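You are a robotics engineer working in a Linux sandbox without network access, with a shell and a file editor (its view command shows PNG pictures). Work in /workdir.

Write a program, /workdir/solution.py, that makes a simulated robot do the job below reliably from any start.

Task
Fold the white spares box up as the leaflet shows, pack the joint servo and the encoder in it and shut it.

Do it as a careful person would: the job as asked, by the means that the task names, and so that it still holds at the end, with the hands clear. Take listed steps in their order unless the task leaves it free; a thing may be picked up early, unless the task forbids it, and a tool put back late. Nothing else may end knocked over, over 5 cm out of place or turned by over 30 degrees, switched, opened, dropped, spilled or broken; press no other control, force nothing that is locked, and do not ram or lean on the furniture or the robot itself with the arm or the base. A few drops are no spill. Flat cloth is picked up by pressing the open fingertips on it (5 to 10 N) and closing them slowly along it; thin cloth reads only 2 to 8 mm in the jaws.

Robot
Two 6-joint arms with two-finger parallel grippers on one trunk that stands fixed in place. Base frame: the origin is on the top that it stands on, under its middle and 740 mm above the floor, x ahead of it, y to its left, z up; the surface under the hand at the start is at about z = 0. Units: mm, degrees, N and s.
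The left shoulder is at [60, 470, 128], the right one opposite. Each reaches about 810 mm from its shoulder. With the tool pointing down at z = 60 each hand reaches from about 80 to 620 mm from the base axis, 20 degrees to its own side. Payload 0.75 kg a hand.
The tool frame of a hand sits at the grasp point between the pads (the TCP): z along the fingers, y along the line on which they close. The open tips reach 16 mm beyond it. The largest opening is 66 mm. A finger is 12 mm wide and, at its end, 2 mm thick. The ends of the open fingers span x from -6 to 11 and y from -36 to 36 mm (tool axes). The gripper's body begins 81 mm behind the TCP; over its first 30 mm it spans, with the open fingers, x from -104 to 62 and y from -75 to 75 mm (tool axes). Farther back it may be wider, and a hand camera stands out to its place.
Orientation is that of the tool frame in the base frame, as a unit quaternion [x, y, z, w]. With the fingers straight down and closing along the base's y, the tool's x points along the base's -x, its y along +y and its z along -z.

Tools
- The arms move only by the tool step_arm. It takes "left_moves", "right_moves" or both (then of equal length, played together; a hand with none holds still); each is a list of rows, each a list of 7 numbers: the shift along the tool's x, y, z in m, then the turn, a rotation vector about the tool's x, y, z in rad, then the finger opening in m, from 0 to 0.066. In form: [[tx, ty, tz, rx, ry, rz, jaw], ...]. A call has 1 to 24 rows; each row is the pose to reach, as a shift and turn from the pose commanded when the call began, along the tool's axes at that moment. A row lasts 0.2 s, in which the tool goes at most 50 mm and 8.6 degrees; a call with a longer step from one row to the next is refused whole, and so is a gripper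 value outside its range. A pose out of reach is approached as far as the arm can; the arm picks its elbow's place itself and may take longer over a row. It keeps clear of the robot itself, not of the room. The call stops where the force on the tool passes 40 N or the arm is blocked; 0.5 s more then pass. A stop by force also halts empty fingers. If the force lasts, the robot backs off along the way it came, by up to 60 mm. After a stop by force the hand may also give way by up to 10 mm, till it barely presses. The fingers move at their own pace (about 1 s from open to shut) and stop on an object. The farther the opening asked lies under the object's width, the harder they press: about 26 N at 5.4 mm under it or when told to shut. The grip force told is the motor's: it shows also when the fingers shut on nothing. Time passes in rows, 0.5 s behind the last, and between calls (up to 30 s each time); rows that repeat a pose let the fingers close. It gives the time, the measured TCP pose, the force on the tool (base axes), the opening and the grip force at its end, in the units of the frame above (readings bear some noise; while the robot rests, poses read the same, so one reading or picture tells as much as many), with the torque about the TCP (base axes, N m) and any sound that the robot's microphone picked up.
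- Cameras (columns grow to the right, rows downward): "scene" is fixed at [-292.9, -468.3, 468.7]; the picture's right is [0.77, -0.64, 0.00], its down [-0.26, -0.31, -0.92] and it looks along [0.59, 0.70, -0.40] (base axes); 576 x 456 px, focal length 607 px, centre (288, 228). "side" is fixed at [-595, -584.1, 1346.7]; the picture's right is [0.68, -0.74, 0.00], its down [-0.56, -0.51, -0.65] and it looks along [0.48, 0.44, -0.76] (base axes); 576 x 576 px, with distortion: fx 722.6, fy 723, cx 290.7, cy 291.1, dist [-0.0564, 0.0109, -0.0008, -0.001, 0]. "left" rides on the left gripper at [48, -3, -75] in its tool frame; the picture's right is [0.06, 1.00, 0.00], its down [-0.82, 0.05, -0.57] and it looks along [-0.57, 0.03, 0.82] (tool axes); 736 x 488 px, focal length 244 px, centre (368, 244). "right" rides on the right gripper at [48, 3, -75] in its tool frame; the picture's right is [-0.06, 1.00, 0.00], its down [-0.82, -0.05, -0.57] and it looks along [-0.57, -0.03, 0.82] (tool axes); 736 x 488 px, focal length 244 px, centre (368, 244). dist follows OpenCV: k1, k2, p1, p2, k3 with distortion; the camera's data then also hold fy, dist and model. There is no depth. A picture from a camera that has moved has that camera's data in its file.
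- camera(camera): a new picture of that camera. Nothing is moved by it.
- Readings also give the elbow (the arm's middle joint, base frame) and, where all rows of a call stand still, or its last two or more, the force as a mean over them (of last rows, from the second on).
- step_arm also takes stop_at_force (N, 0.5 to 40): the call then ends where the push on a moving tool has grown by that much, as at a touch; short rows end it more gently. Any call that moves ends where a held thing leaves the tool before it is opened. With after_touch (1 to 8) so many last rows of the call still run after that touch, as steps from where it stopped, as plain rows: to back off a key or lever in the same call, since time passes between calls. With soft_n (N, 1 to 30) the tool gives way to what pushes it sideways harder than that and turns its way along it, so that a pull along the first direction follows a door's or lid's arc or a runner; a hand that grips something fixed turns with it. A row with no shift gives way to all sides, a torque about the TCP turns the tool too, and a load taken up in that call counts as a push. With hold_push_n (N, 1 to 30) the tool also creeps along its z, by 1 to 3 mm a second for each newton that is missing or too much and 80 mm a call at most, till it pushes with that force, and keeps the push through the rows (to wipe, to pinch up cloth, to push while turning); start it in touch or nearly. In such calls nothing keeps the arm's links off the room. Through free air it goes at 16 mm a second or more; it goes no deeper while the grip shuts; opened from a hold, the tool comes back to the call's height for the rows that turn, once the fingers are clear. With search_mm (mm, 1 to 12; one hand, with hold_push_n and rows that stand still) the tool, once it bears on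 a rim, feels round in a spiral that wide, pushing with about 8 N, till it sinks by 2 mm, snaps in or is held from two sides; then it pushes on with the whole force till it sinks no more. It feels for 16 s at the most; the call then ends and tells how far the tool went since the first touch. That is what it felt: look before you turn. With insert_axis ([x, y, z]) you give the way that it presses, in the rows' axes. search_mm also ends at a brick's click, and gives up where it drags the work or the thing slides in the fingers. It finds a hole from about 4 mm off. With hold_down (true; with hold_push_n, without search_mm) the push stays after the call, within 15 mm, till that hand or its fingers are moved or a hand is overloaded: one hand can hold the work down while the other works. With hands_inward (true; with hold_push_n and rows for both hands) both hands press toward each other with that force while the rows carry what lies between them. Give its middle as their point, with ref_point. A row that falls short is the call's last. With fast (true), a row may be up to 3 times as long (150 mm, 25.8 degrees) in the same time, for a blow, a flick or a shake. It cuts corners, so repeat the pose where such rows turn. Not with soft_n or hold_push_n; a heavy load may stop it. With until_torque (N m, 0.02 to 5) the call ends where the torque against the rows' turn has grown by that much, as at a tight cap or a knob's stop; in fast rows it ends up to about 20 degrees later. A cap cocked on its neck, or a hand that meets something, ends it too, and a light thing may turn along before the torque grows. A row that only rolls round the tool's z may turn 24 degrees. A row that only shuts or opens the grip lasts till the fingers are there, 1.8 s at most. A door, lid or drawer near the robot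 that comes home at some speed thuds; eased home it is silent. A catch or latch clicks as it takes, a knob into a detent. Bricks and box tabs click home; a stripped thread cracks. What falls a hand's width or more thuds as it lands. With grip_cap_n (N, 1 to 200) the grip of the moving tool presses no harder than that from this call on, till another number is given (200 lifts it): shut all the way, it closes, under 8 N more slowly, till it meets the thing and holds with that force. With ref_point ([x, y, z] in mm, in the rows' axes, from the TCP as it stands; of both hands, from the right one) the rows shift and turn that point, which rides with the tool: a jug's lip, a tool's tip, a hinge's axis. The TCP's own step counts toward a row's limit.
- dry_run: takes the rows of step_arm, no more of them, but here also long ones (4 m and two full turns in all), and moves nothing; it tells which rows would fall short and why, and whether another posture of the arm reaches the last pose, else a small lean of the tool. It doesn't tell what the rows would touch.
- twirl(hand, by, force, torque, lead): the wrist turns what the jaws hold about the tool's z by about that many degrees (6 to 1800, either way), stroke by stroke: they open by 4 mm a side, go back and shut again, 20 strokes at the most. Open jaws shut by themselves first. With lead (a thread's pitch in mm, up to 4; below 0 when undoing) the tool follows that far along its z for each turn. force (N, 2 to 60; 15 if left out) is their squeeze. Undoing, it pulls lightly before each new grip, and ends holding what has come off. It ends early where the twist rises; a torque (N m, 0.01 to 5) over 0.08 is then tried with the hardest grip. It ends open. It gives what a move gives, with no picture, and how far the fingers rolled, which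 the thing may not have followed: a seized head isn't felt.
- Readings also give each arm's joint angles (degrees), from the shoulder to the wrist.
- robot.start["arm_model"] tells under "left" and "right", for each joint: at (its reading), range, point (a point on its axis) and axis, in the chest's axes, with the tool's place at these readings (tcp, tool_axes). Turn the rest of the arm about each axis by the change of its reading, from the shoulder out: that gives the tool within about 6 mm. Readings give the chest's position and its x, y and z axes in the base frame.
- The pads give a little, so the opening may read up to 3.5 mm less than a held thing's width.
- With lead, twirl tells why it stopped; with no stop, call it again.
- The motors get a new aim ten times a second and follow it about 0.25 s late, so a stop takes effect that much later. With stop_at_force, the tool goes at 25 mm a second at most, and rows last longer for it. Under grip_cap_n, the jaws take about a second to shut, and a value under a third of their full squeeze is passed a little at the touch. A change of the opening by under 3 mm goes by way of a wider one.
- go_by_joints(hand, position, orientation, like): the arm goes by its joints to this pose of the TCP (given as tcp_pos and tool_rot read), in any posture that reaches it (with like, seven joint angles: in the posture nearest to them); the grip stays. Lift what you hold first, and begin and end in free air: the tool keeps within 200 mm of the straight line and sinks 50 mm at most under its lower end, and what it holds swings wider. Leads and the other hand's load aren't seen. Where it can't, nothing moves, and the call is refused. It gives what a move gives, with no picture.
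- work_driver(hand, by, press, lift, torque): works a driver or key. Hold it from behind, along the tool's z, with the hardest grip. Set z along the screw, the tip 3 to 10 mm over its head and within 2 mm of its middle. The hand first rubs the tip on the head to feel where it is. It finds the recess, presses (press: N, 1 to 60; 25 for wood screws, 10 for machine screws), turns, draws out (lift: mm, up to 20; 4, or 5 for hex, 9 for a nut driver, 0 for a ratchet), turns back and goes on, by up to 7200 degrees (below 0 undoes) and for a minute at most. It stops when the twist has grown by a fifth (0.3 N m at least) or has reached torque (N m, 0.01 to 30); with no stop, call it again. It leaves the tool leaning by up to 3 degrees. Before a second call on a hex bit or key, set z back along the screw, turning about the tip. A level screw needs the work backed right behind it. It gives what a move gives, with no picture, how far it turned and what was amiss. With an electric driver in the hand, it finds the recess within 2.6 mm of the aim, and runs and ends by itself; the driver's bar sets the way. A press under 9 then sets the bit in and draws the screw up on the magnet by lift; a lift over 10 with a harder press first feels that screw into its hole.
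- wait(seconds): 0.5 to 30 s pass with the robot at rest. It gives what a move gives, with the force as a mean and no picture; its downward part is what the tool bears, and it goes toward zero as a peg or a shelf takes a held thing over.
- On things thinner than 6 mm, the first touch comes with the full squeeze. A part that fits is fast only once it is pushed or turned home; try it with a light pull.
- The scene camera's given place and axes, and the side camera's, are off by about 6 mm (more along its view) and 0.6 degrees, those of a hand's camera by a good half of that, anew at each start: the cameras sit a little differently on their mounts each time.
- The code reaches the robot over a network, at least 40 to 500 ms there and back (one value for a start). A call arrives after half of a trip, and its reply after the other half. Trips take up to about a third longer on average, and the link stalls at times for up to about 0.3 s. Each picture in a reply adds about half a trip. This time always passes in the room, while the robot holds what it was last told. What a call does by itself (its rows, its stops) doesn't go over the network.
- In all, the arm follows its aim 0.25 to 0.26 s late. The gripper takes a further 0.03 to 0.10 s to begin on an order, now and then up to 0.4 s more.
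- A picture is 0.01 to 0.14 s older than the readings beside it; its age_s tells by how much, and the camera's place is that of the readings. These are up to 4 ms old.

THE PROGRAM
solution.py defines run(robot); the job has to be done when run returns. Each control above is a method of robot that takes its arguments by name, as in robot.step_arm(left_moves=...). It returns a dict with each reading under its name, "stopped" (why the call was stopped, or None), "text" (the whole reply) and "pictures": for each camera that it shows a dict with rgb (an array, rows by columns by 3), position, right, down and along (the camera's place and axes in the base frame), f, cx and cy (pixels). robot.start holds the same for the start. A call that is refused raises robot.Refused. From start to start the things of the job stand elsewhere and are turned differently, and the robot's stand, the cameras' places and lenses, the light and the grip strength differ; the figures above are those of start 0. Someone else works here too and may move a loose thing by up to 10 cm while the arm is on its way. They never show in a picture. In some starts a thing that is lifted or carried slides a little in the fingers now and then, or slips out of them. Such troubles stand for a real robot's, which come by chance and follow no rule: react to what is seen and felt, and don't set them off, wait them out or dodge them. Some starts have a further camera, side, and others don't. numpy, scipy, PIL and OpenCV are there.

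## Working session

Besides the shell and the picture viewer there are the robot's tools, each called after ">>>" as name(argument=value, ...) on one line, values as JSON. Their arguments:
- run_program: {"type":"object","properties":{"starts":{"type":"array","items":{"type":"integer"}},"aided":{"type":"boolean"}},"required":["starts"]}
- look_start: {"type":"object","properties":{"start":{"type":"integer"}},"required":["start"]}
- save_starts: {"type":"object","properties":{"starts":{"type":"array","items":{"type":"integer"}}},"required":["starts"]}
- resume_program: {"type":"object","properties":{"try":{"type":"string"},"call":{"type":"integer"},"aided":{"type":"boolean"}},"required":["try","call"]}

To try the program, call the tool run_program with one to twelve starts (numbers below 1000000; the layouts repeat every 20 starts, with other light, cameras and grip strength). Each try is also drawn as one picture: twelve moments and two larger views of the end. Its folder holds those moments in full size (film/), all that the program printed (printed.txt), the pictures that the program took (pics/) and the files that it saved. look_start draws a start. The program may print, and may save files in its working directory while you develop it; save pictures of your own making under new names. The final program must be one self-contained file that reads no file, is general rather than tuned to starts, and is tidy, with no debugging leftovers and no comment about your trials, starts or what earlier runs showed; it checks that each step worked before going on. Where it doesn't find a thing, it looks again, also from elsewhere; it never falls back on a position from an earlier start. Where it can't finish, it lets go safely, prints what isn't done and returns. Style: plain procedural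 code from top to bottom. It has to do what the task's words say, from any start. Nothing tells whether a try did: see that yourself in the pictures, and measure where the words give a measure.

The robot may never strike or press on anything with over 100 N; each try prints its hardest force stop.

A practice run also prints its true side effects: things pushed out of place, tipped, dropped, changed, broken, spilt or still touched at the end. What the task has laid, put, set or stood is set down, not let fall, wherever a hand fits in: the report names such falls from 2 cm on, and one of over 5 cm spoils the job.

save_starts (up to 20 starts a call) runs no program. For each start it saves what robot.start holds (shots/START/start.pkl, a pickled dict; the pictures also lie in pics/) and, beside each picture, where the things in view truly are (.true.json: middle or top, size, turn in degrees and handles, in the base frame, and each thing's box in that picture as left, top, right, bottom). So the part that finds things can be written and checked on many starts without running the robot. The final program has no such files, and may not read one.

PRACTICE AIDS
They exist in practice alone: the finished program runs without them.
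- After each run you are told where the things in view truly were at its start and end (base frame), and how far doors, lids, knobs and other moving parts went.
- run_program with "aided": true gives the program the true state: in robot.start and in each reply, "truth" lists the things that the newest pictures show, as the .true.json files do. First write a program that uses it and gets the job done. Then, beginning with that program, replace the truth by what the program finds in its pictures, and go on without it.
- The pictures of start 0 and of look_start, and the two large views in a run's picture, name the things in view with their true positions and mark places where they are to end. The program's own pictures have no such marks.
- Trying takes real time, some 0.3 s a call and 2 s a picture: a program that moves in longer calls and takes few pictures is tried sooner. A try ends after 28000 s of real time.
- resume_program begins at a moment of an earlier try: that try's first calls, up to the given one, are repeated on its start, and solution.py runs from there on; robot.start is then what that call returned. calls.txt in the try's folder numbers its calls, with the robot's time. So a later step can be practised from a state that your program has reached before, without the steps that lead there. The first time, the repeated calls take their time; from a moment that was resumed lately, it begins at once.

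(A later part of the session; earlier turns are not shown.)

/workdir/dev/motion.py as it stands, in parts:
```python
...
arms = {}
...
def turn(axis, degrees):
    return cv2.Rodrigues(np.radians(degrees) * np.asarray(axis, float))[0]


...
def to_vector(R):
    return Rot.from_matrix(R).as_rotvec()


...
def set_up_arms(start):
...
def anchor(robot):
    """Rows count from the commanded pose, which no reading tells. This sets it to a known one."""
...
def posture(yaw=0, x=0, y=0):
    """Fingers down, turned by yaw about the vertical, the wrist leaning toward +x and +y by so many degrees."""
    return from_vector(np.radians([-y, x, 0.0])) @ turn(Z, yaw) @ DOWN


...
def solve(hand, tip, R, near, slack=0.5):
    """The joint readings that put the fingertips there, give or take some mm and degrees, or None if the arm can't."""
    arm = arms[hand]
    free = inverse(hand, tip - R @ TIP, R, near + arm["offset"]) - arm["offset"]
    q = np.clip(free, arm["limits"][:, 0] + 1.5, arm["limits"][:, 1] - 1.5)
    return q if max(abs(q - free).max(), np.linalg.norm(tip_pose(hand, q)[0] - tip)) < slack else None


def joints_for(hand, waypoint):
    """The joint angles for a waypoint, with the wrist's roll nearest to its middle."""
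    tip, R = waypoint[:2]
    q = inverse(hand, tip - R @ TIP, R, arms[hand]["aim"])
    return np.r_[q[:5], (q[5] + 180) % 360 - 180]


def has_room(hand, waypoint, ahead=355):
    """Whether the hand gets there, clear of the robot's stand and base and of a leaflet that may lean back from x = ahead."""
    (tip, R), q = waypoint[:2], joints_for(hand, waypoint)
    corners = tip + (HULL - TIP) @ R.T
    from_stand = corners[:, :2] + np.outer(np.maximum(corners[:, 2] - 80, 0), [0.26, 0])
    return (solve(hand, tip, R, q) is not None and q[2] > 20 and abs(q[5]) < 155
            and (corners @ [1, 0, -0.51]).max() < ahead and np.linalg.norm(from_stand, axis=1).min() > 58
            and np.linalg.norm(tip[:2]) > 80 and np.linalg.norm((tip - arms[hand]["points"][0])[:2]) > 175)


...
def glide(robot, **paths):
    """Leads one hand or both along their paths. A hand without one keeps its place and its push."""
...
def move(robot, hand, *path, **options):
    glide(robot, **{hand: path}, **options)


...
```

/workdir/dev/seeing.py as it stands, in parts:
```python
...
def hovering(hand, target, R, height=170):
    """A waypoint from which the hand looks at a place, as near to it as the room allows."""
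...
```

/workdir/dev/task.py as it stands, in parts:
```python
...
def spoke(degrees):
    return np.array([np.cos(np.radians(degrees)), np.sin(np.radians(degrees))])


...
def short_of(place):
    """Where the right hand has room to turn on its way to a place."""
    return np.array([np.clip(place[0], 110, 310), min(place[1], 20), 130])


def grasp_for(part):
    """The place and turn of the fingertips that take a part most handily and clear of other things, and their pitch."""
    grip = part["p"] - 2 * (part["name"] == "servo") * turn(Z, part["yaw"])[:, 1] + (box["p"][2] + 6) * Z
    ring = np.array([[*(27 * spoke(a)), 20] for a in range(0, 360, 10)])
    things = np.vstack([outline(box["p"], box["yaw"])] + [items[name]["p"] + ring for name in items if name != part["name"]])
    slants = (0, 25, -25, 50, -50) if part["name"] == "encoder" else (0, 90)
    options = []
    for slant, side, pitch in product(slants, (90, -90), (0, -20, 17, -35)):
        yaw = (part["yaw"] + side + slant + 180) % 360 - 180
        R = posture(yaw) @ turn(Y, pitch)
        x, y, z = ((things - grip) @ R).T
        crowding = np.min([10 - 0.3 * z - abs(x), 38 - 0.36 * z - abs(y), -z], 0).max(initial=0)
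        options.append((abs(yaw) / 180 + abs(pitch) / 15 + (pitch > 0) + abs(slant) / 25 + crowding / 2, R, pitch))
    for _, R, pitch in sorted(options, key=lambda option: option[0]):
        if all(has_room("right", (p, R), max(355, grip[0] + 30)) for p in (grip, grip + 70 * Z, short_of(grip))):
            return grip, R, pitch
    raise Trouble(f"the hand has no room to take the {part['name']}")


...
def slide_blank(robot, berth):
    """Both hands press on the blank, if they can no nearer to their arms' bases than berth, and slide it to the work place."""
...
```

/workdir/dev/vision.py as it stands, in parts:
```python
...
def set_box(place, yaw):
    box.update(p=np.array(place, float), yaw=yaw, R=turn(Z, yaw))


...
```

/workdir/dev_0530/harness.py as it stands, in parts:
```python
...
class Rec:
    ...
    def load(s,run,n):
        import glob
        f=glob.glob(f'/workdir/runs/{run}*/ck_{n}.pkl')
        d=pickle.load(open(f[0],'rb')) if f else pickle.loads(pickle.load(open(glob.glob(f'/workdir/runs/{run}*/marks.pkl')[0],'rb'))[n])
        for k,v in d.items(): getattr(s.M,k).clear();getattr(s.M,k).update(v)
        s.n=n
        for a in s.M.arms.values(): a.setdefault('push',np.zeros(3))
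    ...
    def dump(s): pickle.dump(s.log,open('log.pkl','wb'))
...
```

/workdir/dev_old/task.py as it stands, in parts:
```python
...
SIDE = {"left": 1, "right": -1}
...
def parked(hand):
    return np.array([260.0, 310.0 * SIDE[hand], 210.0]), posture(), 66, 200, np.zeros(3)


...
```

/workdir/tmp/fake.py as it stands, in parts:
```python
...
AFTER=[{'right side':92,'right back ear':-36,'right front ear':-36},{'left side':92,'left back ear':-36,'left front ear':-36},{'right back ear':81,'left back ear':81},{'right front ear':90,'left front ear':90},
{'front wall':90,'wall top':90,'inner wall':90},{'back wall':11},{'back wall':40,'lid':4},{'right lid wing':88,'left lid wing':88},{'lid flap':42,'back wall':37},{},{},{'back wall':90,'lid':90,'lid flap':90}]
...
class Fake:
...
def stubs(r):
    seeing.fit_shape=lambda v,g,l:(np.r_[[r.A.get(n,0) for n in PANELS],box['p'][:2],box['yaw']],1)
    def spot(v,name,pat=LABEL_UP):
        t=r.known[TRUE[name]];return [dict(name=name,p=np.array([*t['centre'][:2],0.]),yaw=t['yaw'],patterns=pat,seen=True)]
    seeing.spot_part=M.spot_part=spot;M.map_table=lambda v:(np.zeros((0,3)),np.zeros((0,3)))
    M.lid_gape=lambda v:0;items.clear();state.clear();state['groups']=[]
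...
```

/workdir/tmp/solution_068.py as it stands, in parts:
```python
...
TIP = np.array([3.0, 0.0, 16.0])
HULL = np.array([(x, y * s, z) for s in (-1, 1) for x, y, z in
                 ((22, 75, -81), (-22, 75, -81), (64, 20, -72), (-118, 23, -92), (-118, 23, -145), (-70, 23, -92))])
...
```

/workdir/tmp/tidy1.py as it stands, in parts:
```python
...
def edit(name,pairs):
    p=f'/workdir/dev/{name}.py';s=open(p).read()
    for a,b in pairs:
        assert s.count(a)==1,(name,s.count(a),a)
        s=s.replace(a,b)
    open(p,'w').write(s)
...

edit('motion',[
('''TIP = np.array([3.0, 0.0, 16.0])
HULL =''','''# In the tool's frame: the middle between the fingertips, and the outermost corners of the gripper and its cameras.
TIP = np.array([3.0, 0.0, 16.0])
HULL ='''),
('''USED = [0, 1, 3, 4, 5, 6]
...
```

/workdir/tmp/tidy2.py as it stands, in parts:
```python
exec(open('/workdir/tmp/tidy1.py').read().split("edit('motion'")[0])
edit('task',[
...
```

```bash
cd /workdir; cat > tmp/dry1.py <<'EOF'
import pickle,re,sys,collections
out=pickle.load(open(sys.argv[1],'rb'))[0]
T=collections.defaultdict(dict)
for az,rel,lean,radii,text in out:
    m=re.search(r'\(row (\d+): (.*?); short by ([\d.]+) mm',text)
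    if radii is None: v='ref'
    elif not m: v='<50'
    else:
        k=int(m[1])-3
        v=(f'{radii[k]+float(m[3]):.0f}' if k>=0 else f'r{m[1]}')+('b' if 'body' in m[2] else '?'+m[2][:18])
    T[az,rel][lean]=v
for k,v in T.items(): print(k,v)
print(out[3][4][:600])
EOF
python tmp/dry1.py runs/069_start405/dry.pkl
```

```text
(-90, 45) {0: '93b', 20: '76b', 35: 'r2?joint 6 at its end', 50: '68b'}
(-90, 90) {0: '105b', 20: '88b', 35: 'r2?joint 6 at its end', 50: '77b'}
(-90, 135) {0: '101b', 20: '80b', 35: '71b', 50: '69b'}
(-90, 180) {0: '137b', 20: '83b', 35: '<50', 50: "r2?the arm can't take"}
(-90, 225) {0: '101b', 20: '81b', 35: '72b', 50: "r2?the arm can't take"}
(-90, 270) {0: '105b', 20: '88b', 35: '82b', 50: "r2?the arm can't take"}
(-90, 315) {0: '93b', 20: '76b', 35: '72b', 50: "r2?the arm can't take"}
(-45, 0) {0: '86b', 20: '<50', 35: '<50', 50: '<50'}
(-45, 45) {0: '93b', 20: '77b', 35: '72b', 50: '69b'}
(-45, 90) {0: '106b', 20: '88b', 35: '82b', 50: '77b'}
(-45, 135) {0: '101b', 20: '81b', 35: '71b', 50: '69b'}
(-45, 180) {0: '128b', 20: '70b', 35: '<50', 50: '<50'}
(-45, 225) {0: '100b', 20: '81b', 35: '72b', 50: 'r2?joint 6 at its end'}
(-45, 270) {0: '106b', 20: 'r2?joint 6 at its end', 35: 'r1?joint 6 at its end', 50: 'r1?joint 6 at its end'}
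(0, 0) {0: '79b', 20: '<50', 35: '<50', 50: '<50'}
(0, 45) {0: '93b', 20: '77b', 35: '72b', 50: '69b'}
(0, 90) {0: '106b', 20: '88b', 35: '82b', 50: '77b'}
(0, 135) {0: '100b', 20: '80b', 35: '72b', 50: '69b'}
(0, 180) {0: '123b', 20: '66b', 35: '<50', 50: '<50'}
(0, 225) {0: '101b', 20: '81b', 35: '72b', 50: '69b'}
(0, 315) {0: '93b', 20: '76b', 35: '71b', 50: '69b'}
(30, 0) {0: '84b', 20: 'r2?joint 2 at its end', 35: 'r2?joint 5 at its end', 50: 'r1?joint 5 at its end'}
(30, 45) {0: '93b', 20: 'r2?joint 2 at its end', 35: 'r2?joint 5 at its end', 50: 'r1?joint 5 at its end'}
(30, 90) {0: '106b', 20: 'r2?the arm is stretch', 35: 'r2?joint 5 at its end', 50: 'r1?joint 5 at its end'}
(30, 135) {0: '100b', 20: 'r2?the arm is stretch', 35: 'r2?joint 5 at its end', 50: 'r1?joint 5 at its end'}
(30, 180) {0: '125b', 20: 'r2?the arm is stretch', 35: 'r2?joint 5 at its end', 50: 'r1?joint 5 at its end'}
(30, 270) {0: '106b', 20: 'r2?joint 2 at its end', 35: 'r2?joint 5 at its end', 50: 'r1?joint 5 at its end'}
(30, 315) {0: '94b', 20: 'r2?the arm is stretch', 35: 'r2?joint 5 at its end', 50: 'r1?joint 5 at its end'}
right hand would fall short: row 20, 21, 22, 23 (row 20: the arm would meet the robot's body; short by 3.0 mm and 0.0 degrees; no clear posture reaches the last pose from here)
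```

```bash
cd /workdir; python tmp/truths.py 2>/dev/null | head -20 | cut -c1-200; python - <<'EOF'
import sys;sys.path.insert(0,'tmp')
from truths import load
T=load(5)
for n,t in T.items():
    if 'white' not in n: print(n,t['centre'],t.get('size'),t.get('yaw'))
EOF
sed -n '/^def spot_part/,/^def lid_gape/p' dev/vision.py; grep -n "LABEL_UP\|TUMBLED" dev/vision.py | head
```

```text
0 res box [194.0, 117.0, 2.0] 29.0 | t servo [184.0, -83.0, 10.0] 142.0 | encoder [410.0, -79.0, 10.0] -112.0 | leaflet [529.0, 259.0, 133.0] -94.0 |  [153.0, 163.0, 3.0] [338.9, 245.8, 230.7] [346.3,
1 res box [168.0, 152.0, 2.0] 33.0 | t servo [115.0, -192.0, 10.0] 126.0 | encoder [334.0, -138.0, 10.0] 148.0 | leaflet [508.0, 107.0, 133.0] -92.0 |  [153.0, 163.0, 3.0] [332.0, 124.6, 257.7] [330.3
2 res box [135.0, 224.0, 2.0] 9.0 | t servo [98.0, -5.0, 10.0] 73.0 | encoder [264.0, -44.0, 10.0] 87.0 | leaflet [499.0, 148.0, 133.0] -81.0 |  [153.0, 163.0, 3.0] [314.7, 334.5, 313.5] [395.7, -469.
3 res box [189.0, 95.0, 2.0] -21.0 | t servo [121.0, -183.0, 10.0] -42.0 | encoder [273.0, -154.0, 10.0] 55.0 | leaflet [563.0, 121.0, 133.0] -87.0 |  [153.0, 163.0, 3.0] [346.4, 74.0, 205.2] [337.5, 
4 res box [156.0, 104.0, 2.0] -10.0 | t servo [348.0, -130.0, 10.0] 48.0 | encoder [139.0, -138.0, 10.0] 114.0 | leaflet [472.0, 151.0, 133.0] -93.0 |  [153.0, 163.0, 3.0] [385.7, 163.4, 206.2] [340.8
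5 res box [265.0, 118.0, 2.0] -17.0 | t servo [335.0, -181.0, 10.0] -85.0 | encoder [128.0, -68.0, 10.0] -166.0 | leaflet [594.0, 72.0, 133.0] -91.0 |  [153.0, 163.0, 3.0] [336.7, 109.0, 205.8] [332.8
6 res box [269.0, 125.0, 2.0] 18.0 | t servo [169.0, -41.0, 11.0] -146.0 | encoder [491.0, -20.0, 10.0] 148.0 |  [153.0, 163.0, 3.0] [329.1, 258.3, 247.8] [350.8, -47.0, 204.9] ['scene', 'right', 'lef
7 res box [90.0, 154.0, 2.0] -4.0 | t servo [249.0, -96.0, 10.0] -87.0 | encoder [396.0, -39.0, 10.0] 108.0 | leaflet [501.0, 251.0, 133.0] -88.0 |  [153.0, 163.0, 3.0] [315.2, 275.9, 323.5] [289.2, -
8 res box [222.0, 110.0, 2.0] -7.0 | t servo [114.0, -203.0, 10.0] 72.0 | encoder [347.0, -229.0, 10.0] 128.0 | leaflet [580.0, 80.0, 133.0] -89.0 |  [153.0, 163.0, 3.0] [347.9, 66.8, 205.3] [304.6, -
9 res box [249.0, -55.0, 2.0] 5.0 | t servo [93.0, -165.0, 10.0] -79.0 | encoder [81.0, -291.0, 10.0] 38.0 |  [153.0, 163.0, 3.0] [396.5, 470.7, 247.2] [352.2, -428.6, 251.8] ['scene', 'right', 'left'
10 res box [199.0, 118.0, 2.0] 25.0 | t servo [125.0, -86.0, 10.0] 80.0 | encoder [305.0, -106.0, 10.0] 90.0 | leaflet [575.0, 34.0, 133.0] -85.0 |  [153.0, 163.0, 3.0] [358.8, 215.5, 228.1] [324.1, -
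11 res box [225.0, 24.0, 2.0] 18.0 | t servo [158.0, -214.0, 10.0] -31.0 | encoder [461.0, -129.0, 10.0] -26.0 | leaflet [607.0, 26.0, 133.0] -90.0 |  [153.0, 163.0, 3.0] [351.2, 46.4, 204.0] [293.6, 
12 res box [190.0, 153.0, 2.0] 14.0 | t servo [383.0, -117.0, 10.0] -155.0 | encoder [203.0, -73.0, 10.0] -133.0 | leaflet [538.0, 217.0, 133.0] -86.0 |  [153.0, 163.0, 3.0] [345.8, 236.2, 207.6] [345
13 res box [282.0, 136.0, 2.0] -9.0 | t servo [205.0, -173.0, 10.0] -24.0 | encoder [345.0, -124.0, 10.0] -59.0 | leaflet [589.0, 56.0, 133.0] -93.0 |  [153.0, 163.0, 3.0] [383.9, 167.0, 206.0] [381.7
14 res box [201.0, -20.0, 2.0] 35.0 | t servo [212.0, -210.0, 10.0] 42.0 | encoder [411.0, -173.0, 10.0] 141.0 | leaflet [624.0, 97.0, 133.0] -89.0 |  [153.0, 163.0, 3.0] [351.7, 42.5, 204.1] [324.6, 
15 res box [191.0, 21.0, 2.0] 14.0 | t servo [238.0, -209.0, 10.0] -150.0 | encoder [386.0, -186.0, 10.0] -92.0 | leaflet [511.0, 142.0, 133.0] -84.0 |  [153.0, 163.0, 3.0] [350.2, 56.1, 204.3] [321.0
16 res box [206.0, 109.0, 2.0] -23.0 | t servo [182.0, -121.0, 10.0] 112.0 | encoder [379.0, -153.0, 10.0] -26.0 | leaflet [565.0, 251.0, 133.0] -88.0 |  [153.0, 163.0, 3.0] [358.7, 216.4, 230.2] [330
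17 res box [317.0, 139.0, 2.0] 22.0 | t servo [217.0, -92.0, 10.0] 4.0 | encoder [330.0, -153.0, 10.0] -61.0 | leaflet [578.0, 149.0, 133.0] -87.0 |  [153.0, 163.0, 3.0] [365.0, 204.7, 206.9] [324.8, 
18 res box [201.0, 115.0, 2.0] 30.0 | t servo [246.0, -125.0, 10.0] 55.0 | encoder [469.0, -108.0, 10.0] 116.0 |  [153.0, 163.0, 3.0] [324.4, 143.3, 241.5] [322.3, -146.1, 227.8] ['scene', 'right', 'l
19 res box [176.0, 86.0, 2.0] -39.0 | t servo [149.0, -111.0, 10.0] -98.0 | encoder [417.0, -134.0, 10.0] -10.0 | leaflet [522.0, 184.0, 133.0] -91.0 |  [153.0, 163.0, 3.0] [329.3, 131.4, 238.4] [337.
joint servo [335.0, -181.0, 10.0] [54.0, 50.0, 20.0] -85.0
encoder [128.0, -68.0, 10.0] [42.0, 48.0, 20.0] -166.0
red patch lead [317.0, -291.0, 3.0] None None
yellow patch lead [402.0, -291.0, 3.0] None None
leaflet [594.0, 72.0, 133.0] [420.0, 193.0, 265.0] -91.0
def spot_part(views, name, patterns=LABEL_UP):
    """The places and turns at which a part seems to lie, those seen from nearest first."""
    grid = table_grid(1, (-130, -420), (630, 330)) + (box["p"][2] + 21) * Z
    found = []
    for view in views:
        for place, yaw in patches(view, grid, *patterns[name]):
            if patterns == LABEL_UP:
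                yaws = np.arange(-180, 180, 2.0) if name == "encoder" else yaw + np.arange(0, 360, 90)
                yaw = heading_of(view, name, place, yaws)
            part = dict(name=name, p=place * [1, 1, 0], yaw=yaw, patterns=patterns, seen=True)
            found.append((np.linalg.norm(place - camera_pose(view)[0]), part))
    return [part for distance, part in sorted(found, key=lambda entry: entry[0]) if distance < 430]


def lid_gape(views):
449:LABEL_UP = {"servo": ("white", 23, 39, (0.83, 1), "shade"), "encoder": ("blue", 26, 35, (0.7, 0.87), "not blue")}
450:TUMBLED = {"servo": ("dark", 19, 70, (0.6, 1), "lit"), "encoder": ("not table", 19, 62, (0.65, 1), "table")}
483:def spot_part(views, name, patterns=LABEL_UP):
489:            if patterns == LABEL_UP:
```

```bash
cd /workdir; cat > solution.py <<'EOF'
import sys,re,pickle; sys.path.insert(0,'/workdir/dev')
import task as M
from task import *
from harness import Rec
def run(robot):
    robot=Rec(robot,M); set_up_arms(robot.start); box.update(angles={},loose=set()); anchor(robot)
    glide(robot,left=[parked('left')],right=[parked('right')])
    move(robot,'right',(np.array([150.,-200,180]),posture(70),66,200,np.zeros(3)))
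    p0,R0=arms['right']['sent']
    for name,c,azs,radii in (('base',np.array([60.,-470,0]),(100,60),list(range(246,99,-7))),('stand',np.zeros(3),(-80,-45,-10,25),list(range(134,49,-4)))):
      out=[]
      for az,rel,pitch in product(azs,(0,22,45,68,90,112,135,158,180,202,225,248,270,292,315,338)[::1+(name=='base')],(0,-20,-35,17,30)):
        u=np.array([*spoke(az),0.]);yaw=(az+rel-75+180)%360-180+75
        if abs(yaw-75)>155: continue
        R=posture(yaw)@turn(Y,pitch)
        tips=[np.array([150.,-200,180])*.5+.5*(c+(radii[0]+40)*u+100*Z),c+(radii[0]+40)*u+6*Z]+[c+r*u+6*Z for r in radii]
        rows=[[*map(float,(t-R@TIP-p0)@R0/1000),*map(float,to_vector(R0.T@R)),.066] for t in tips]
        try: r=robot.dry_run(right_moves=rows)
        except robot.Refused as e: out.append((az,rel,pitch,None,str(e)));continue
        out.append((az,rel,pitch,radii,r['text']))
      pickle.dump((out,),open(name+'.pkl','wb'))
EOF
```

```text
(no output)
```

>>> run_program(starts=[405], aided=true)

```text
start 405: the program ran to its end; ended at 69 s after 354 calls; force stops 0; side effects: none; picture: runs/070_start405/film.png
truly, at the start (base frame, mm): white spares box middle [265.0, 118.0, 2.0], turned -17.0 degrees; joint servo middle [335.0, -181.0, 10.0], turned -85.0 degrees; white spares box inside top [265.0, 119.0, 3.0], turned -17.0 degrees; encoder middle [128.0, -68.0, 10.0], turned -166.0 degrees; white spares box right side middle [361.0, 88.0, 2.0], turned to -0.0 degrees (shut 90.0, open 0.0); white spares box right back ear middle [393.0, 189.0, 2.0], turned to 0.0 degrees (shut 90.0, open 0.0); white spares box right front ear middle [329.0, -15.0, 2.0], turned to -0.0 degrees (shut 90.0, open 0.0); white spares box back wall middle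 [296.0, 219.0, 2.0], turned to -0.0 degrees (shut 90.0, open 0.0); white spares box inner wall middle [217.0, -37.0, 2.0], turned to 0.0 degrees (shut 90.0, open 0.0); white spares box front wall middle [233.0, 16.0, 2.0], turned to -0.0 degrees (shut 90.0, open 0.0); white spares box wall top middle [225.0, -11.0, 2.0], turned to -0.0 degrees (shut 90.0, open 0.0); red patch lead middle [317.0, -291.0, 3.0]; white spares box left side middle [168.0, 148.0, 2.0], turned to -0.0 degrees (shut 90.0, open 0.0); yellow patch lead middle [402.0, -291.0, 3.0]; white spares box right lid wing middle [414.0, 292.0, 2.0], turned to 0.0 degrees (shut 90.0, open 0.0); white spares box left back ear middle [200.0, 248.0, 2.0], turned to 0.0 degrees (shut 90.0, open 0.0)
truly, at the end (base frame, mm): white spares box middle [265.0, 118.0, 2.0], turned -17.0 degrees; joint servo middle [335.0, -181.0, 10.0], turned -85.0 degrees; white spares box inside top [265.0, 119.0, 3.0], turned -17.0 degrees; encoder middle [128.0, -68.0, 10.0], turned -166.0 degrees; white spares box inner wall middle [217.0, -37.0, 2.0], turned to 0.0 degrees (shut 90.0, open 0.0); red patch lead middle [317.0, -291.0, 3.0]; white spares box left lid wing middle [240.0, 345.0, 2.0], turned to 0.0 degrees (shut 90.0, open 0.0); white spares box lid middle [326.0, 316.0, 2.0], turned to 0.0 degrees (shut 90.0, open 0.0); white spares box left back ear middle [200.0, 248.0, 2.0], turned to 0.0 degrees (shut 90.0, open 0.0); white spares box back wall middle [296.0, 219.0, 2.0], turned to -0.0 degrees (shut 90.0, open 0.0); white spares box wall top middle [225.0, -11.0, 2.0], turned to -0.0 degrees (shut 90.0, open 0.0); white spares box front wall middle [233.0, 16.0, 2.0], turned to -0.0 degrees (shut 90.0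, open 0.0); red banana plug middle [297.0, -393.0, 6.0], turned -100.0 degrees; white spares box lid flap middle [355.0, 408.0, 2.0], turned to 0.0 degrees (shut 90.0, open 0.0); white spares box right lid wing middle [414.0, 292.0, 2.0], turned to 0.0 degrees (shut 90.0, open 0.0); white spares box left front ear middle [136.0, 45.0, 2.0], turned to -0.0 degrees (shut 90.0, open 0.0)
truly, parts that move: white spares box right side turns from 90 (shut) to 0 (open) degrees: -0 at the start, -0 to -0 on the way, -0 at the end; white spares box right back ear turns from 90 (shut) to 0 (open) degrees: 0 at the start, 0 to 0 on the way, 0 at the end; white spares box right front ear turns from 90 (shut) to 0 (open) degrees: -0 at the start, -0 to -0 on the way, -0 at the end; white spares box back wall turns from 90 (shut) to 0 (open) degrees: -0 at the start, -0 to -0 on the way, -0 at the end; white spares box inner wall turns from 90 (shut) to 0 (open) degrees: 0 at the start, 0 to 0 on the way, 0 at the end; white spares box front wall turns from 90 (shut) to 0 (open) degrees: -0 at the start, -0 to -0 on the way, -0 at the end; white spares box wall top turns from 90 (shut) to 0 (open) degrees: -0 at the start, -0 to -0 on the way, -0 at the end; white spares box left side turns from 90 (shut) to 0 (open) degrees: -0 at the start, -0 to -0 on the way, -0 at the end
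```

```bash
cd /workdir; for n in base stand; do python tmp/dry1.py runs/070_start405/$n.pkl | sed "s/'//g; s/ at its end//g; s/the arm is stretch/far/g; s/the arm can.t take/cant/g; s/joint /j/g" | head -n -1; done
```

```text
(100, 0) {0: 134b, -20: 203b, -35: 219b, 17: 112b, 30: r2b}
(100, 45) {0: 172b, -20: 196b, -35: 217b, 17: 154b, 30: 140b}
(100, 90) {0: 175b, -20: 173b, -35: 169b, 17: 183b, 30: 183b}
(100, 180) {0: r2?j6, -20: r2?j6, -35: r2?j6, 17: r2?j6, 30: 281b}
(100, 225) {0: 177b, -20: 154b, -35: 141b, 17: 198b, 30: 217b}
(100, 270) {0: 174b, -20: 183b, -35: 183b, 17: 174b, 30: 171b}
(100, 315) {0: 165b, -20: 188b, -35: 217b, 17: 140b, 30: 128b}
(60, 0) {0: 136b, -20: 202b, -35: 217b, 17: 116b, 30: <50}
(60, 45) {0: 157b, -20: 182b, -35: 211b, 17: 142b, 30: 131b}
(60, 90) {0: 174b, -20: 174b, -35: 178b, 17: 172b, 30: 171b}
(60, 135) {0: 177b, -20: 157b, -35: 143b, 17: 194b, 30: 212b}
(60, 225) {0: 165b, -20: 143b, -35: 130b, 17: 190b, 30: 209b}
(60, 270) {0: 174b, -20: 173b, -35: 173b, 17: 174b, 30: 180b}
(60, 315) {0: 173b, -20: 187b, -35: 212b, 17: 156b, 30: 143b}
(-80, 0) {0: 82b, -20: r2?j6, -35: r2?j6, 17: <50, 30: <50}
(-80, 22) {0: 75b, -20: 111b, -35: 149b, 17: 59b, 30: 54b}
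(-80, 45) {0: 93b, -20: 113b, -35: 142b, 17: 79b, 30: 73b}
(-80, 68) {0: 107b, -20: 117b, -35: 122b, 17: 99b, 30: 92b}
(-80, 90) {0: 105b, -20: 106b, -35: 105b, 17: 106b, 30: 106b}
(-80, 112) {0: 111b, -20: 101b, -35: 93b, 17: 119b, 30: 121b}
(-80, 135) {0: 101b, -20: 82b, -35: 73b, 17: 119b, 30: 143b}
(-80, 158) {0: 89b, -20: 69b, -35: 54b, 17: 149b, 30: 172b}
(-80, 180) {0: 135b, -20: 79b, -35: "r2?the arm cant take", 17: r2b, 30: r2b}
(-80, 202) {0: 129b, -20: 78b, -35: 55b, 17: 151b, 30: 166b}
(-80, 225) {0: 101b, -20: 82b, -35: 74b, 17: 119b, 30: 142b}
(-80, 248) {0: 110b, -20: 100b, -35: 93b, 17: 118b, 30: 121b}
(-80, 270) {0: 105b, -20: 106b, -35: 105b, 17: 106b, 30: 105b}
(-80, 292) {0: 107b, -20: 117b, -35: 120b, 17: 99b, 30: 92b}
(-45, 0) {0: 86b, -20: 124b, -35: 148b, 17: <50, 30: <50}
(-45, 22) {0: 77b, -20: 112b, -35: 129b, 17: 60b, 30: <50}
(-45, 45) {0: 93b, -20: 113b, -35: 139b, 17: 79b, 30: 73b}
(-45, 68) {0: 108b, -20: 118b, -35: 122b, 17: 99b, 30: 93b}
(-45, 90) {0: 106b, -20: 106b, -35: 106b, 17: 107b, 30: 106b}
(-45, 112) {0: 110b, -20: 101b, -35: 93b, 17: 119b, 30: 121b}
(-45, 135) {0: 101b, -20: 83b, -35: 73b, 17: 119b, 30: 142b}
(-45, 158) {0: 92b, -20: 65b, -35: 54b, 17: 149b, 30: 159b}
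(-45, 180) {0: 127b, -20: 70b, -35: <50, 17: r2b, 30: r2b}
(-45, 202) {0: 118b, -20: 71b, -35: 54b, 17: 153b, 30: 157b}
(-45, 225) {0: 100b, -20: 83b, -35: 73b, 17: 118b, 30: 142b}
(-45, 248) {0: 110b, -20: 101b, -35: 93b, 17: 118b, 30: 121b}
(-45, 270) {0: 106b, -20: 106b, -35: 105b, 17: 106b, 30: 106b}
(-45, 338) {0: 71b, -20: 99b, -35: 127b, 17: 60b, 30: 54b}
(-10, 0) {0: 80b, -20: 124b, -35: 144b, 17: <50, 30: <50}
(-10, 22) {0: 79b, -20: 111b, -35: 125b, 17: 60b, 30: 54b}
(-10, 45) {0: 93b, -20: 113b, -35: 139b, 17: 79b, 30: 73b}
(-10, 68) {0: 108b, -20: 117b, -35: 121b, 17: 99b, 30: 92b}
(-10, 90) {0: 106b, -20: 106b, -35: 105b, 17: 106b, 30: 106b}
(-10, 112) {0: 111b, -20: 101b, -35: 93b, 17: 118b, 30: 121b}
(-10, 135) {0: 100b, -20: 82b, -35: 73b, 17: 119b, 30: 140b}
(-10, 158) {0: 102b, -20: 65b, -35: 53b, 17: 147b, 30: r2b}
(-10, 180) {0: 123b, -20: 66b, -35: <50, 17: r2b, 30: r2b}
(-10, 202) {0: 107b, -20: 67b, -35: 55b, 17: 150b, 30: 158b}
(-10, 225) {0: 101b, -20: 82b, -35: 73b, 17: 119b, 30: 142b}
(-10, 292) {0: 107b, -20: 117b, -35: 122b, 17: 99b, 30: 92b}
(-10, 315) {0: 94b, -20: 113b, -35: 139b, 17: 79b, 30: 72b}
(-10, 338) {0: 73b, -20: 100b, -35: 128b, 17: 59b, 30: <50}
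(25, 0) {0: 83b, -20: 123b, -35: 145b, 17: <50, 30: r2?j2}
(25, 22) {0: 75b, -20: 112b, -35: 132b, 17: r2?j2, 30: r2?j5}
(25, 45) {0: 94b, -20: 113b, -35: 139b, 17: r2?j2, 30: r2?j5}
(25, 68) {0: 108b, -20: 117b, -35: 121b, 17: r2?j2, 30: r2?j5}
(25, 90) {0: 106b, -20: 106b, -35: 105b, 17: r2?j2, 30: r2?j2, 5 at its }
(25, 112) {0: 110b, -20: 101b, -35: 93b, 17: 118b, 30: r2?j2}
(25, 135) {0: 100b, -20: 82b, -35: 74b, 17: 118b, 30: r2b}
(25, 158) {0: 112b, -20: 69b, -35: 54b, 17: 150b, 30: r2b}
(25, 180) {0: 124b, -20: 67b, -35: r2?j2, 17: r2b, 30: r2b}
(25, 202) {0: 100b, -20: r2?j2, -35: r2?j5, 17: 151b, 30: 154b}
(25, 270) {0: 106b, -20: r2?j2, -35: r2?j5, 17: 107b, 30: 106b}
(25, 292) {0: 107b, -20: 118b, -35: r2?j2, 17: 100b, 30: 92b}
(25, 315) {0: 93b, -20: 113b, -35: 155b, 17: 79b, 30: 73b}
(25, 338) {0: 72b, -20: 99b, -35: 165b, 17: 60b, 30: 53b}
```

```bash
cd /workdir; python merge.py; cmp solution.py tmp/solution_068.py && echo "solution.py restored"; cp -r dev dev_0830
cat > tmp/room1.py <<'EOF'
import sys,re,pickle;sys.path[:0]=['/workdir/tmp','/workdir/dev']
from task import *
FING=np.array([(x,y*s,z) for s in(-1,1) for x,y,z in((-6,36,16),(11,36,16),(-12,50,-25),(14,50,-25))])
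WR=np.array([(x,y*s,z) for s in(-1,1) for x,y,z in((35,25,-200),(-35,25,-200))])
P=np.vstack([FING,HULL,WR]);names=[tuple(int(v) for v in p) for p in P]
def room(tip,R,which):
    p=tip+(P-TIP)@R.T;z=p[:,2]
    if which=='stand': d=np.linalg.norm(p[:,:2]+np.outer(np.maximum(z-80,0),[.26,0]),axis=1)-np.interp(z,(45,110),(48,28))
    else: d=np.linalg.norm(p[:,:2]-[60,-470],axis=1)-95
    return d.min(),names[d.argmin()]
for which,c in(('stand',np.zeros(3)),('base',np.array([60.,-470,0]))):
    L=[]
    for az,rel,pitch,radii,text in pickle.load(open(f'runs/070_start405/{which}.pkl','rb'))[0]:
        m=re.search(r'\(row (\d+): (.*?); short by ([\d.]+) mm',text)
        if not m or 'body' not in m[2] or int(m[1])<3: continue
        r=radii[int(m[1])-3]+float(m[3]);R=posture(az+rel)@turn(Y,pitch)
        d,n=room(c+r*np.array([*spoke(az),0])+6*Z,R,which);L.append((round(d),az,rel,pitch,round(r),n))
    L.sort();print(which,len(L),np.percentile([l[0] for l in L],[0,10,50,90,100]))
    for l in L[-14:]+L[:5]: print('  ',l)
EOF
python tmp/room1.py
```

```text
solution.py restored
stand 239 [-23. -14.   2.  10.  15.]
   (11, -45, 112, -20, 101, (-12, 50, -25))
   (11, -45, 248, -20, 101, (-12, -50, -25))
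   (11, -10, 112, -20, 101, (-12, 50, -25))
   (11, 25, 112, -20, 101, (-12, 50, -25))
   (11, 25, 292, 17, 100, (14, -50, -25))
   (12, -45, 225, 0, 100, (-12, -50, -25))
   (12, -10, 135, 0, 100, (-12, 50, -25))
   (12, 25, 135, 0, 100, (-12, 50, -25))
   (13, -80, 135, 0, 101, (-22, 75, -81))
   (13, -80, 225, 0, 101, (-12, -50, -25))
   (13, -45, 135, 0, 101, (-12, 50, -25))
   (13, -10, 225, 0, 101, (-12, -50, -25))
   (13, 25, 315, -35, 155, (22, -75, -81))
   (15, 25, 338, -35, 165, (35, -25, -200))
   (-23, -45, 338, -20, 99, (64, -20, -72))
   (-23, -10, 338, -20, 100, (64, -20, -72))
   (-23, 25, 158, -20, 69, (-118, 23, -92))
   (-23, 25, 338, -20, 99, (64, -20, -72))
   (-22, -10, 202, -20, 67, (-118, -23, -92))
base 64 [-24.   -8.4   6.   19.   24. ]
   (14, 60, 315, -35, 212, (22, -75, -81))
   (14, 100, 225, 17, 198, (-22, -75, -81))
   (15, 60, 270, 30, 180, (22, -75, -81))
   (17, 100, 45, 30, 140, (11, 36, 16))
   (18, 100, 45, 0, 172, (22, 75, -81))
   (18, 100, 90, 30, 183, (22, 75, -81))
   (19, 60, 315, 0, 173, (22, -75, -81))
   (19, 100, 45, -35, 217, (22, 75, -81))
   (19, 100, 225, 30, 217, (-22, -75, -81))
   (19, 100, 270, -35, 183, (-22, -75, -81))
   (19, 100, 315, -35, 217, (22, -75, -81))
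   (20, 60, 315, 30, 143, (11, -36, 16))
   (22, 100, 45, 17, 154, (64, 20, -72))
   (24, 60, 315, 17, 156, (64, -20, -72))
   (-24, 60, 0, -35, 217, (35, -25, -200))
   (-22, 100, 0, -35, 219, (35, -25, -200))
   (-19, 100, 0, 0, 134, (64, 20, -72))
   (-17, 60, 0, 0, 136, (64, -20, -72))
   (-13, 60, 225, -20, 143, (-118, -23, -92))
```

```bash
cd /workdir; cat > tmp/e70.py <<'EOF'
exec(open('/workdir/tmp/tidy1.py').read().split("edit('motion'")[0])
edit('motion',[
('''# In the tool's frame: the middle between the fingertips, and the outermost corners of the gripper and its cameras.
TIP = np.array([3.0, 0.0, 16.0])
''','''# In the tool's frame: the middle between the fingertips, and the corners of the open fingers, the gripper and its cameras.
TIP = np.array([3.0, 0.0, 16.0])
FINGERS = np.array([(x, y * s, z) for s in (-1, 1) for x, y, z in ((-6, 36, 16), (11, 36, 16), (-12, 50, -25), (14, 50, -25))])
'''),
('''def has_room(hand, waypoint, ahead=355):
    """Whether the hand gets there, clear of the robot's stand and base and of a leaflet that may lean back from x = ahead."""
    (tip, R), q = waypoint[:2], joints_for(hand, waypoint)
    corners = tip + (HULL - TIP) @ R.T
    from_stand = corners[:, :2] + np.outer(np.maximum(corners[:, 2] - 80, 0), [0.26, 0])
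    return (solve(hand, tip, R, q) is not None and q[2] > 20 and abs(q[5]) < 155
            and (corners @ [1, 0, -0.51]).max() < ahead and np.linalg.norm(from_stand, axis=1).min() > 58
            and np.linalg.norm(tip[:2]) > 80 and np.linalg.norm((tip - arms[hand]["points"][0])[:2]) > 175)
''','''def leeway(hand, tip, R):
    """How far the open hand stays from its arm's base and from the stand, which is a foot with a pole leaning back on it."""
    x, y, z = (tip + (np.vstack([FINGERS, HULL]) - TIP) @ R.T).T
    base = arms[hand]["points"][0]
    from_stand = np.hypot(x + 0.26 * np.maximum(z - 80, 0), y) - np.interp(z, (45, 110), (48, 28))
    return min(from_stand.min(), np.hypot(x - base[0], y - base[1]).min() - 105)


def has_room(hand, waypoint, ahead=355, margin=25):
    """Whether the hand gets there, clear of the robot by a margin and of a leaflet that may lean back from x = ahead."""
    (tip, R), q = waypoint[:2], joints_for(hand, waypoint)
    return (leeway(hand, tip, R) > margin and solve(hand, tip, R, q) is not None and q[2] > 20 and abs(q[5]) < 155
            and ((tip + (HULL - TIP) @ R.T) @ [1, 0, -0.51]).max() < ahead)
''')])
EOF
python tmp/e70.py; cat tmp/slide.py; cat tmp/same.py
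```

```text
import sys;sys.path[:0]=['/workdir/tmp','/workdir/dev']
from fake import *
import motion
for i in range(20):
    r=Fake(i);stubs(r);state['clear y']=40;r.check_gaps=False
    anchor(r)
    b=r.known['white spares box inside'];set_box([*b['top'][:2],0],b['yaw']);box.update(angles={},loose=set())
    p0,y0=box['p'].copy(),box['yaw']
    got=[]
    r.log_line=lambda l:got.append(l)
    og=M.glide
    calls=[]
    M.glide=lambda robot,**k:calls.append(k)
    try: slide_blank(r,245)
    except Trouble as t: print(i,t);M.glide=og;continue
    M.glide=og
    s=f"{i} box {p0[:2]} {y0:.0f} "
    for h in HANDS:
        w=calls[0][h][2];q=joints_for(h,w)
        s+=f" | {h} tip {w[0][:2]} pole {np.linalg.norm(w[0][:2]):.0f} base {np.linalg.norm((w[0]-arms[h]['points'][0])[:2]):.0f} q {q}"
    print(s)
print(arms['left']['points'],arms['left']['limits'])
import sys,pickle
d=sys.argv[1]
src=open('/workdir/tmp/fake.py').read().replace("'/workdir/dev'",f"'/workdir/{d}'").replace("motion.command=lambda hand,q,trend,push:forward(hand,q)[:2]","").split("if __name__")[0]
exec(src)
rows=[]
o=Fake.step_arm
def rec(s,**k):
    rows.append(k);s.check_gaps=False;return o(s,**k)
Fake.step_arm=rec
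import builtins;pr=print;builtins.print=lambda *a,**k:None
folding(40)
pr(M.__file__,len(rows));pickle.dump(rows,open(f'/workdir/tmp/rows_{d}.pkl','wb'))
```

```bash
cd /workdir; export OMP_NUM_THREADS=1; cat > tmp/cmp_room.py <<'EOF'
import sys,pickle
d=sys.argv[1]
exec(open('/workdir/tmp/fake.py').read().replace("'/workdir/dev'",f"'/workdir/{d}'").split("if __name__")[0])
out={}
for i in range(20):
    r=Fake(i);stubs(r);state['clear y']=40;r.check_gaps=False;anchor(r)
    b=r.known['white spares box inside'];set_box([*b['top'][:2],0],b['yaw']);box.update(angles={},loose=set())
    og=M.glide;calls=[];M.glide=lambda robot,**k:calls.append(k)
    try: slide_blank(r,245);sp=[calls[0][h][2][0][:2] for h in HANDS]
    except Trouble as t: sp=None
    M.glide=og
    hv=[]
    for hand, places in (("left", (120, 60, 0, -40, 40)), ("right", (-60, -90, -40, -100, -20))):
        s=SIDE[hand]
        for along, yaw, lean_x, lean_y in zip(places, (-75, -35, 0, 40, 80), (0, 20, -20, 10, -10), (25, 5, 15, 30, 10)):
            hv.append(hovering(hand, box["p"] + box["R"] @ [0, along, 0], posture(s * yaw, lean_x, s * lean_y))[0])
    for yaw,ahead,sh in ((90,215,0),(0,165,25)):
        hv.append(hovering("left", box["p"] + box["R"] @ [sh, ahead, 0], posture(-yaw), 260)[0])
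    out[i]=(sp,np.array(hv))
pickle.dump(out,open(f'/workdir/tmp/room_{d}.pkl','wb'))
EOF
(python tmp/cmp_room.py dev_0830 & python tmp/cmp_room.py dev; wait); python - <<'EOF'
import pickle,numpy as np
np.set_printoptions(precision=0,suppress=True)
a,b=(pickle.load(open(f'/workdir/tmp/room_{d}.pkl','rb')) for d in('dev_0830','dev'))
for i in a:
    same=a[i][0] is not None and b[i][0] is not None and np.allclose(a[i][0],b[i][0])
    print(i,'same' if same else (a[i][0],b[i][0]),np.linalg.norm(a[i][1]-b[i][1],axis=1).max().round())
EOF
```

```text
0 same 0.0
1 same 0.0
2 same 0.0
3 same 0.0
4 same 0.0
5 same 0.0
6 same 0.0
7 same 0.0
8 same 0.0
9 same 0.0
10 same 0.0
11 same 0.0
12 same 0.0
13 same 0.0
14 same 0.0
15 same 0.0
16 same 0.0
17 same 0.0
18 same 0.0
19 ([array([258., 267.]), array([133.,  34.])], [array([259., 189.]), array([134., -44.])]) 0.0
```

```bash
cd /workdir; export OMP_NUM_THREADS=1; cat > tmp/e71.py <<'EOF'
exec(open('/workdir/tmp/tidy1.py').read().split("edit('motion'")[0])
edit('task',[
('''np.clip(place[0], 110, 310)''','''np.clip(place[0], 135, 310)'''),
('''        crowding = np.min([10 - 0.3 * z - abs(x), 38 - 0.36 * z - abs(y), -z], 0).max(initial=0)
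''','''        crowding = np.min([10 - 0.3 * z - abs(x), 38 - 0.36 * z - abs(y), -z], 0).max(initial=0)
        crowding += max(0, 25 - min(leeway("right", grip, R), cKDTree(things).query(grip + (HULL - TIP) @ R.T)[0].min()))
'''),
('''max(355, grip[0] + 30)) for p in''','''max(355, grip[0] + 30), 8) for p in''')])
EOF
python tmp/e71.py; cat > tmp/reach2.py <<'EOF'
import sys;sys.path[:0]=['/workdir/tmp','/workdir/dev']
from fake import *
r=Fake(11);stubs(r);r.check_gaps=False;state['clear y']=40;anchor(r)
stand=sys.argv[1]=='box'
set_box([207,40,0] if stand else [265,218,0],0)
A={}
if stand:
    for a in AFTER[:9]: A.update(a)
box.update(angles=A,loose=set())
def share(p,name):
    ok=0;pit=[]
    for yaw in range(0,180,15):
        items.clear();items[name]=dict(name=name,p=p,yaw=yaw,patterns=LABEL_UP,seen=True)
        try: g=grasp_for(items[name]);ok+=1;pit.append(g[2])
        except Trouble: pass
    return f'{ok:2d}'
if sys.argv[2]=='stand':
    for az in (-110,-90,-70,-45,-20,0,25,50):
        print(f'{az:5d}',' | '.join(' '.join(share(rr*np.array([*spoke(az),0]),n) for n in PARTS) for rr in (74,78,82,86,92,100,115)),flush=True)
elif sys.argv[2]=='base':
    for az in (120,90,60,30):
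        print(f'{az:5d}',' | '.join(' '.join(share([60,-470,0]+rr*np.array([*spoke(az),0]),n) for n in PARTS) for rr in (130,145,160,175,190,210)),flush=True)
else:
    for y in (80,20,-40,-100,-160,-220,-280):
        print(f'{y:5d}',' | '.join(' '.join(share(np.array([x,y,0.]),n) for n in PARTS) for x in (380,420,460,500,530,560,590)),flush=True)
EOF
for a in "flat stand" "box stand" "flat base" "flat far"; do python tmp/reach2.py $a > "tmp/r2_${a// /_}.txt" 2>&1 & done; wait; tail -n 12 tmp/r2_*.txt
```

```text
Still running in the background as job /tmp/bash_jobs.1000/80a99906968d (pid 16718).
```

```bash
cd /workdir; nproc; tail -n 12 tmp/r2_*.txt; top -bn1 | head -15
```

```text
2
==> tmp/r2_box_stand.txt <==
 -110  0  0 |  4  6 |  8 12 | 12 12 | 12 12 | 12 12 | 12 12
  -90  7  9 |  9 11 | 11 12 | 12 12 | 12 12 | 12 12 | 12 12
  -70  8 11 | 10 12 | 12 12 | 12 12 | 12 12 | 12 12 | 12 12
  -45 10 11 | 10 11 | 12 12 | 12 12 | 12 12 | 12 12 | 12 12
  -20  8 11 | 11 12 | 12 12 | 12 12 | 12 12 | 12 12 | 12 12
    0 10 11 | 10 11 | 12 12 | 12 12 | 12 12 | 12 12 | 12 12
   25  8 11 | 11 12 | 12 12 | 12 12 | 12 12 | 12 12 | 12 12
   50  5 10 |  6  9 |  6  9 |  6 10 |  8 11 | 12 12 | 12 12

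==> tmp/r2_flat_base.txt <==
  120  0  0 |  0  0 |  6 11 | 10 12 | 12 12 | 12 12
   90  0  0 |  1  1 | 12 12 | 12 12 | 12 12 | 12 12
   60  0  0 |  2  1 | 12 12 | 12 12 | 12 12 | 12 12
   30  0  0 |  2  1 | 12 12 | 12 12 | 12 12 | 12 12

==> tmp/r2_flat_far.txt <==
   80 12 12 | 10 12 |  9 11 |  4  9 |  0  0 |  0  0 |  0  0
   20 12 12 | 12 12 | 12 12 | 12 12 | 10 11 |  6  9 |  0  0
  -40 12 12 | 12 12 | 12 12 | 12 12 | 12 12 | 12 12 | 10 12
 -100 12 12 | 12 12 | 12 12 | 12 12 | 12 12 | 12 12 | 12 12
 -160 12 12 | 12 12 | 12 12 | 12 12 | 12 12 | 12 12 | 12 12
 -220 12 12 | 12 12 | 12 12 | 12 12 | 12 12 | 12 12 | 12 12
 -280 12 12 | 12 12 | 12 12 | 12 12 | 12 12 | 12 12 | 12 12

==> tmp/r2_flat_stand.txt <==
 -110  0  0 |  4  6 |  8 12 | 12 12 | 12 12 | 12 12 | 12 12
  -90  7  9 |  9 11 | 11 12 | 12 12 | 12 12 | 12 12 | 12 12
  -70  8 11 | 10 12 | 12 12 | 12 12 | 12 12 | 12 12 | 12 12
  -45 10 11 | 10 11 | 12 12 | 12 12 | 12 12 | 12 12 | 12 12
  -20  8 11 | 11 12 | 12 12 | 12 12 | 12 12 | 12 12 | 12 12
    0 10 11 | 10 11 | 12 12 | 12 12 | 12 12 | 12 12 | 12 12
   25  8 11 | 11 12 | 12 12 | 12 12 | 12 12 | 12 12 | 12 12
   50  5 10 |  6  9 |  6  9 |  6 10 |  8 11 | 12 12 | 12 12
top - 08:34:43 up 13:56,  0 users,  load average: 0.26, 0.98, 0.90
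Tasks: 71 total, 1 running, 70 sleep, 0 d-sleep, 0 stopped, 0 zombie
%Cpu(s):  0.0 us,  0.0 sy,  0.0 ni, 91.1 id,  2.2 wa,  0.0 hi,  2.2 si,  4.4 st 
MiB Mem :   3987.3 total,   3619.2 free,    372.2 used,    227.9 buff/cache     
MiB Swap:      0.0 total,      0.0 free,      0.0 used.   3615.1 avail Mem 

  PID USER      PR  NI    VIRT    RES    SHR S  %CPU  %MEM     TIME+ COMMAND
    1 root      10 -10   68412  14224   9996 S   0.0   0.3   4:31.96 process_a+
    2 root      20   0       0      0      0 S   0.0   0.0   0:00.01 kthreadd
    3 root      20   0       0      0      0 S   0.0   0.0   0:00.00 pool_work+
    4 root       0 -20       0      0      0 I   0.0   0.0   0:00.00 kworker/R+
    5 root       0 -20       0      0      0 I   0.0   0.0   0:00.00 kworker/R+
    6 root       0 -20       0      0      0 I   0.0   0.0   0:00.00 kworker/R+
    7 root       0 -20       0      0      0 I   0.0   0.0   0:00.00 kworker/R+
    8 root       0 -20       0      0      0 I   0.0   0.0   0:00.00 kworker/R+
```

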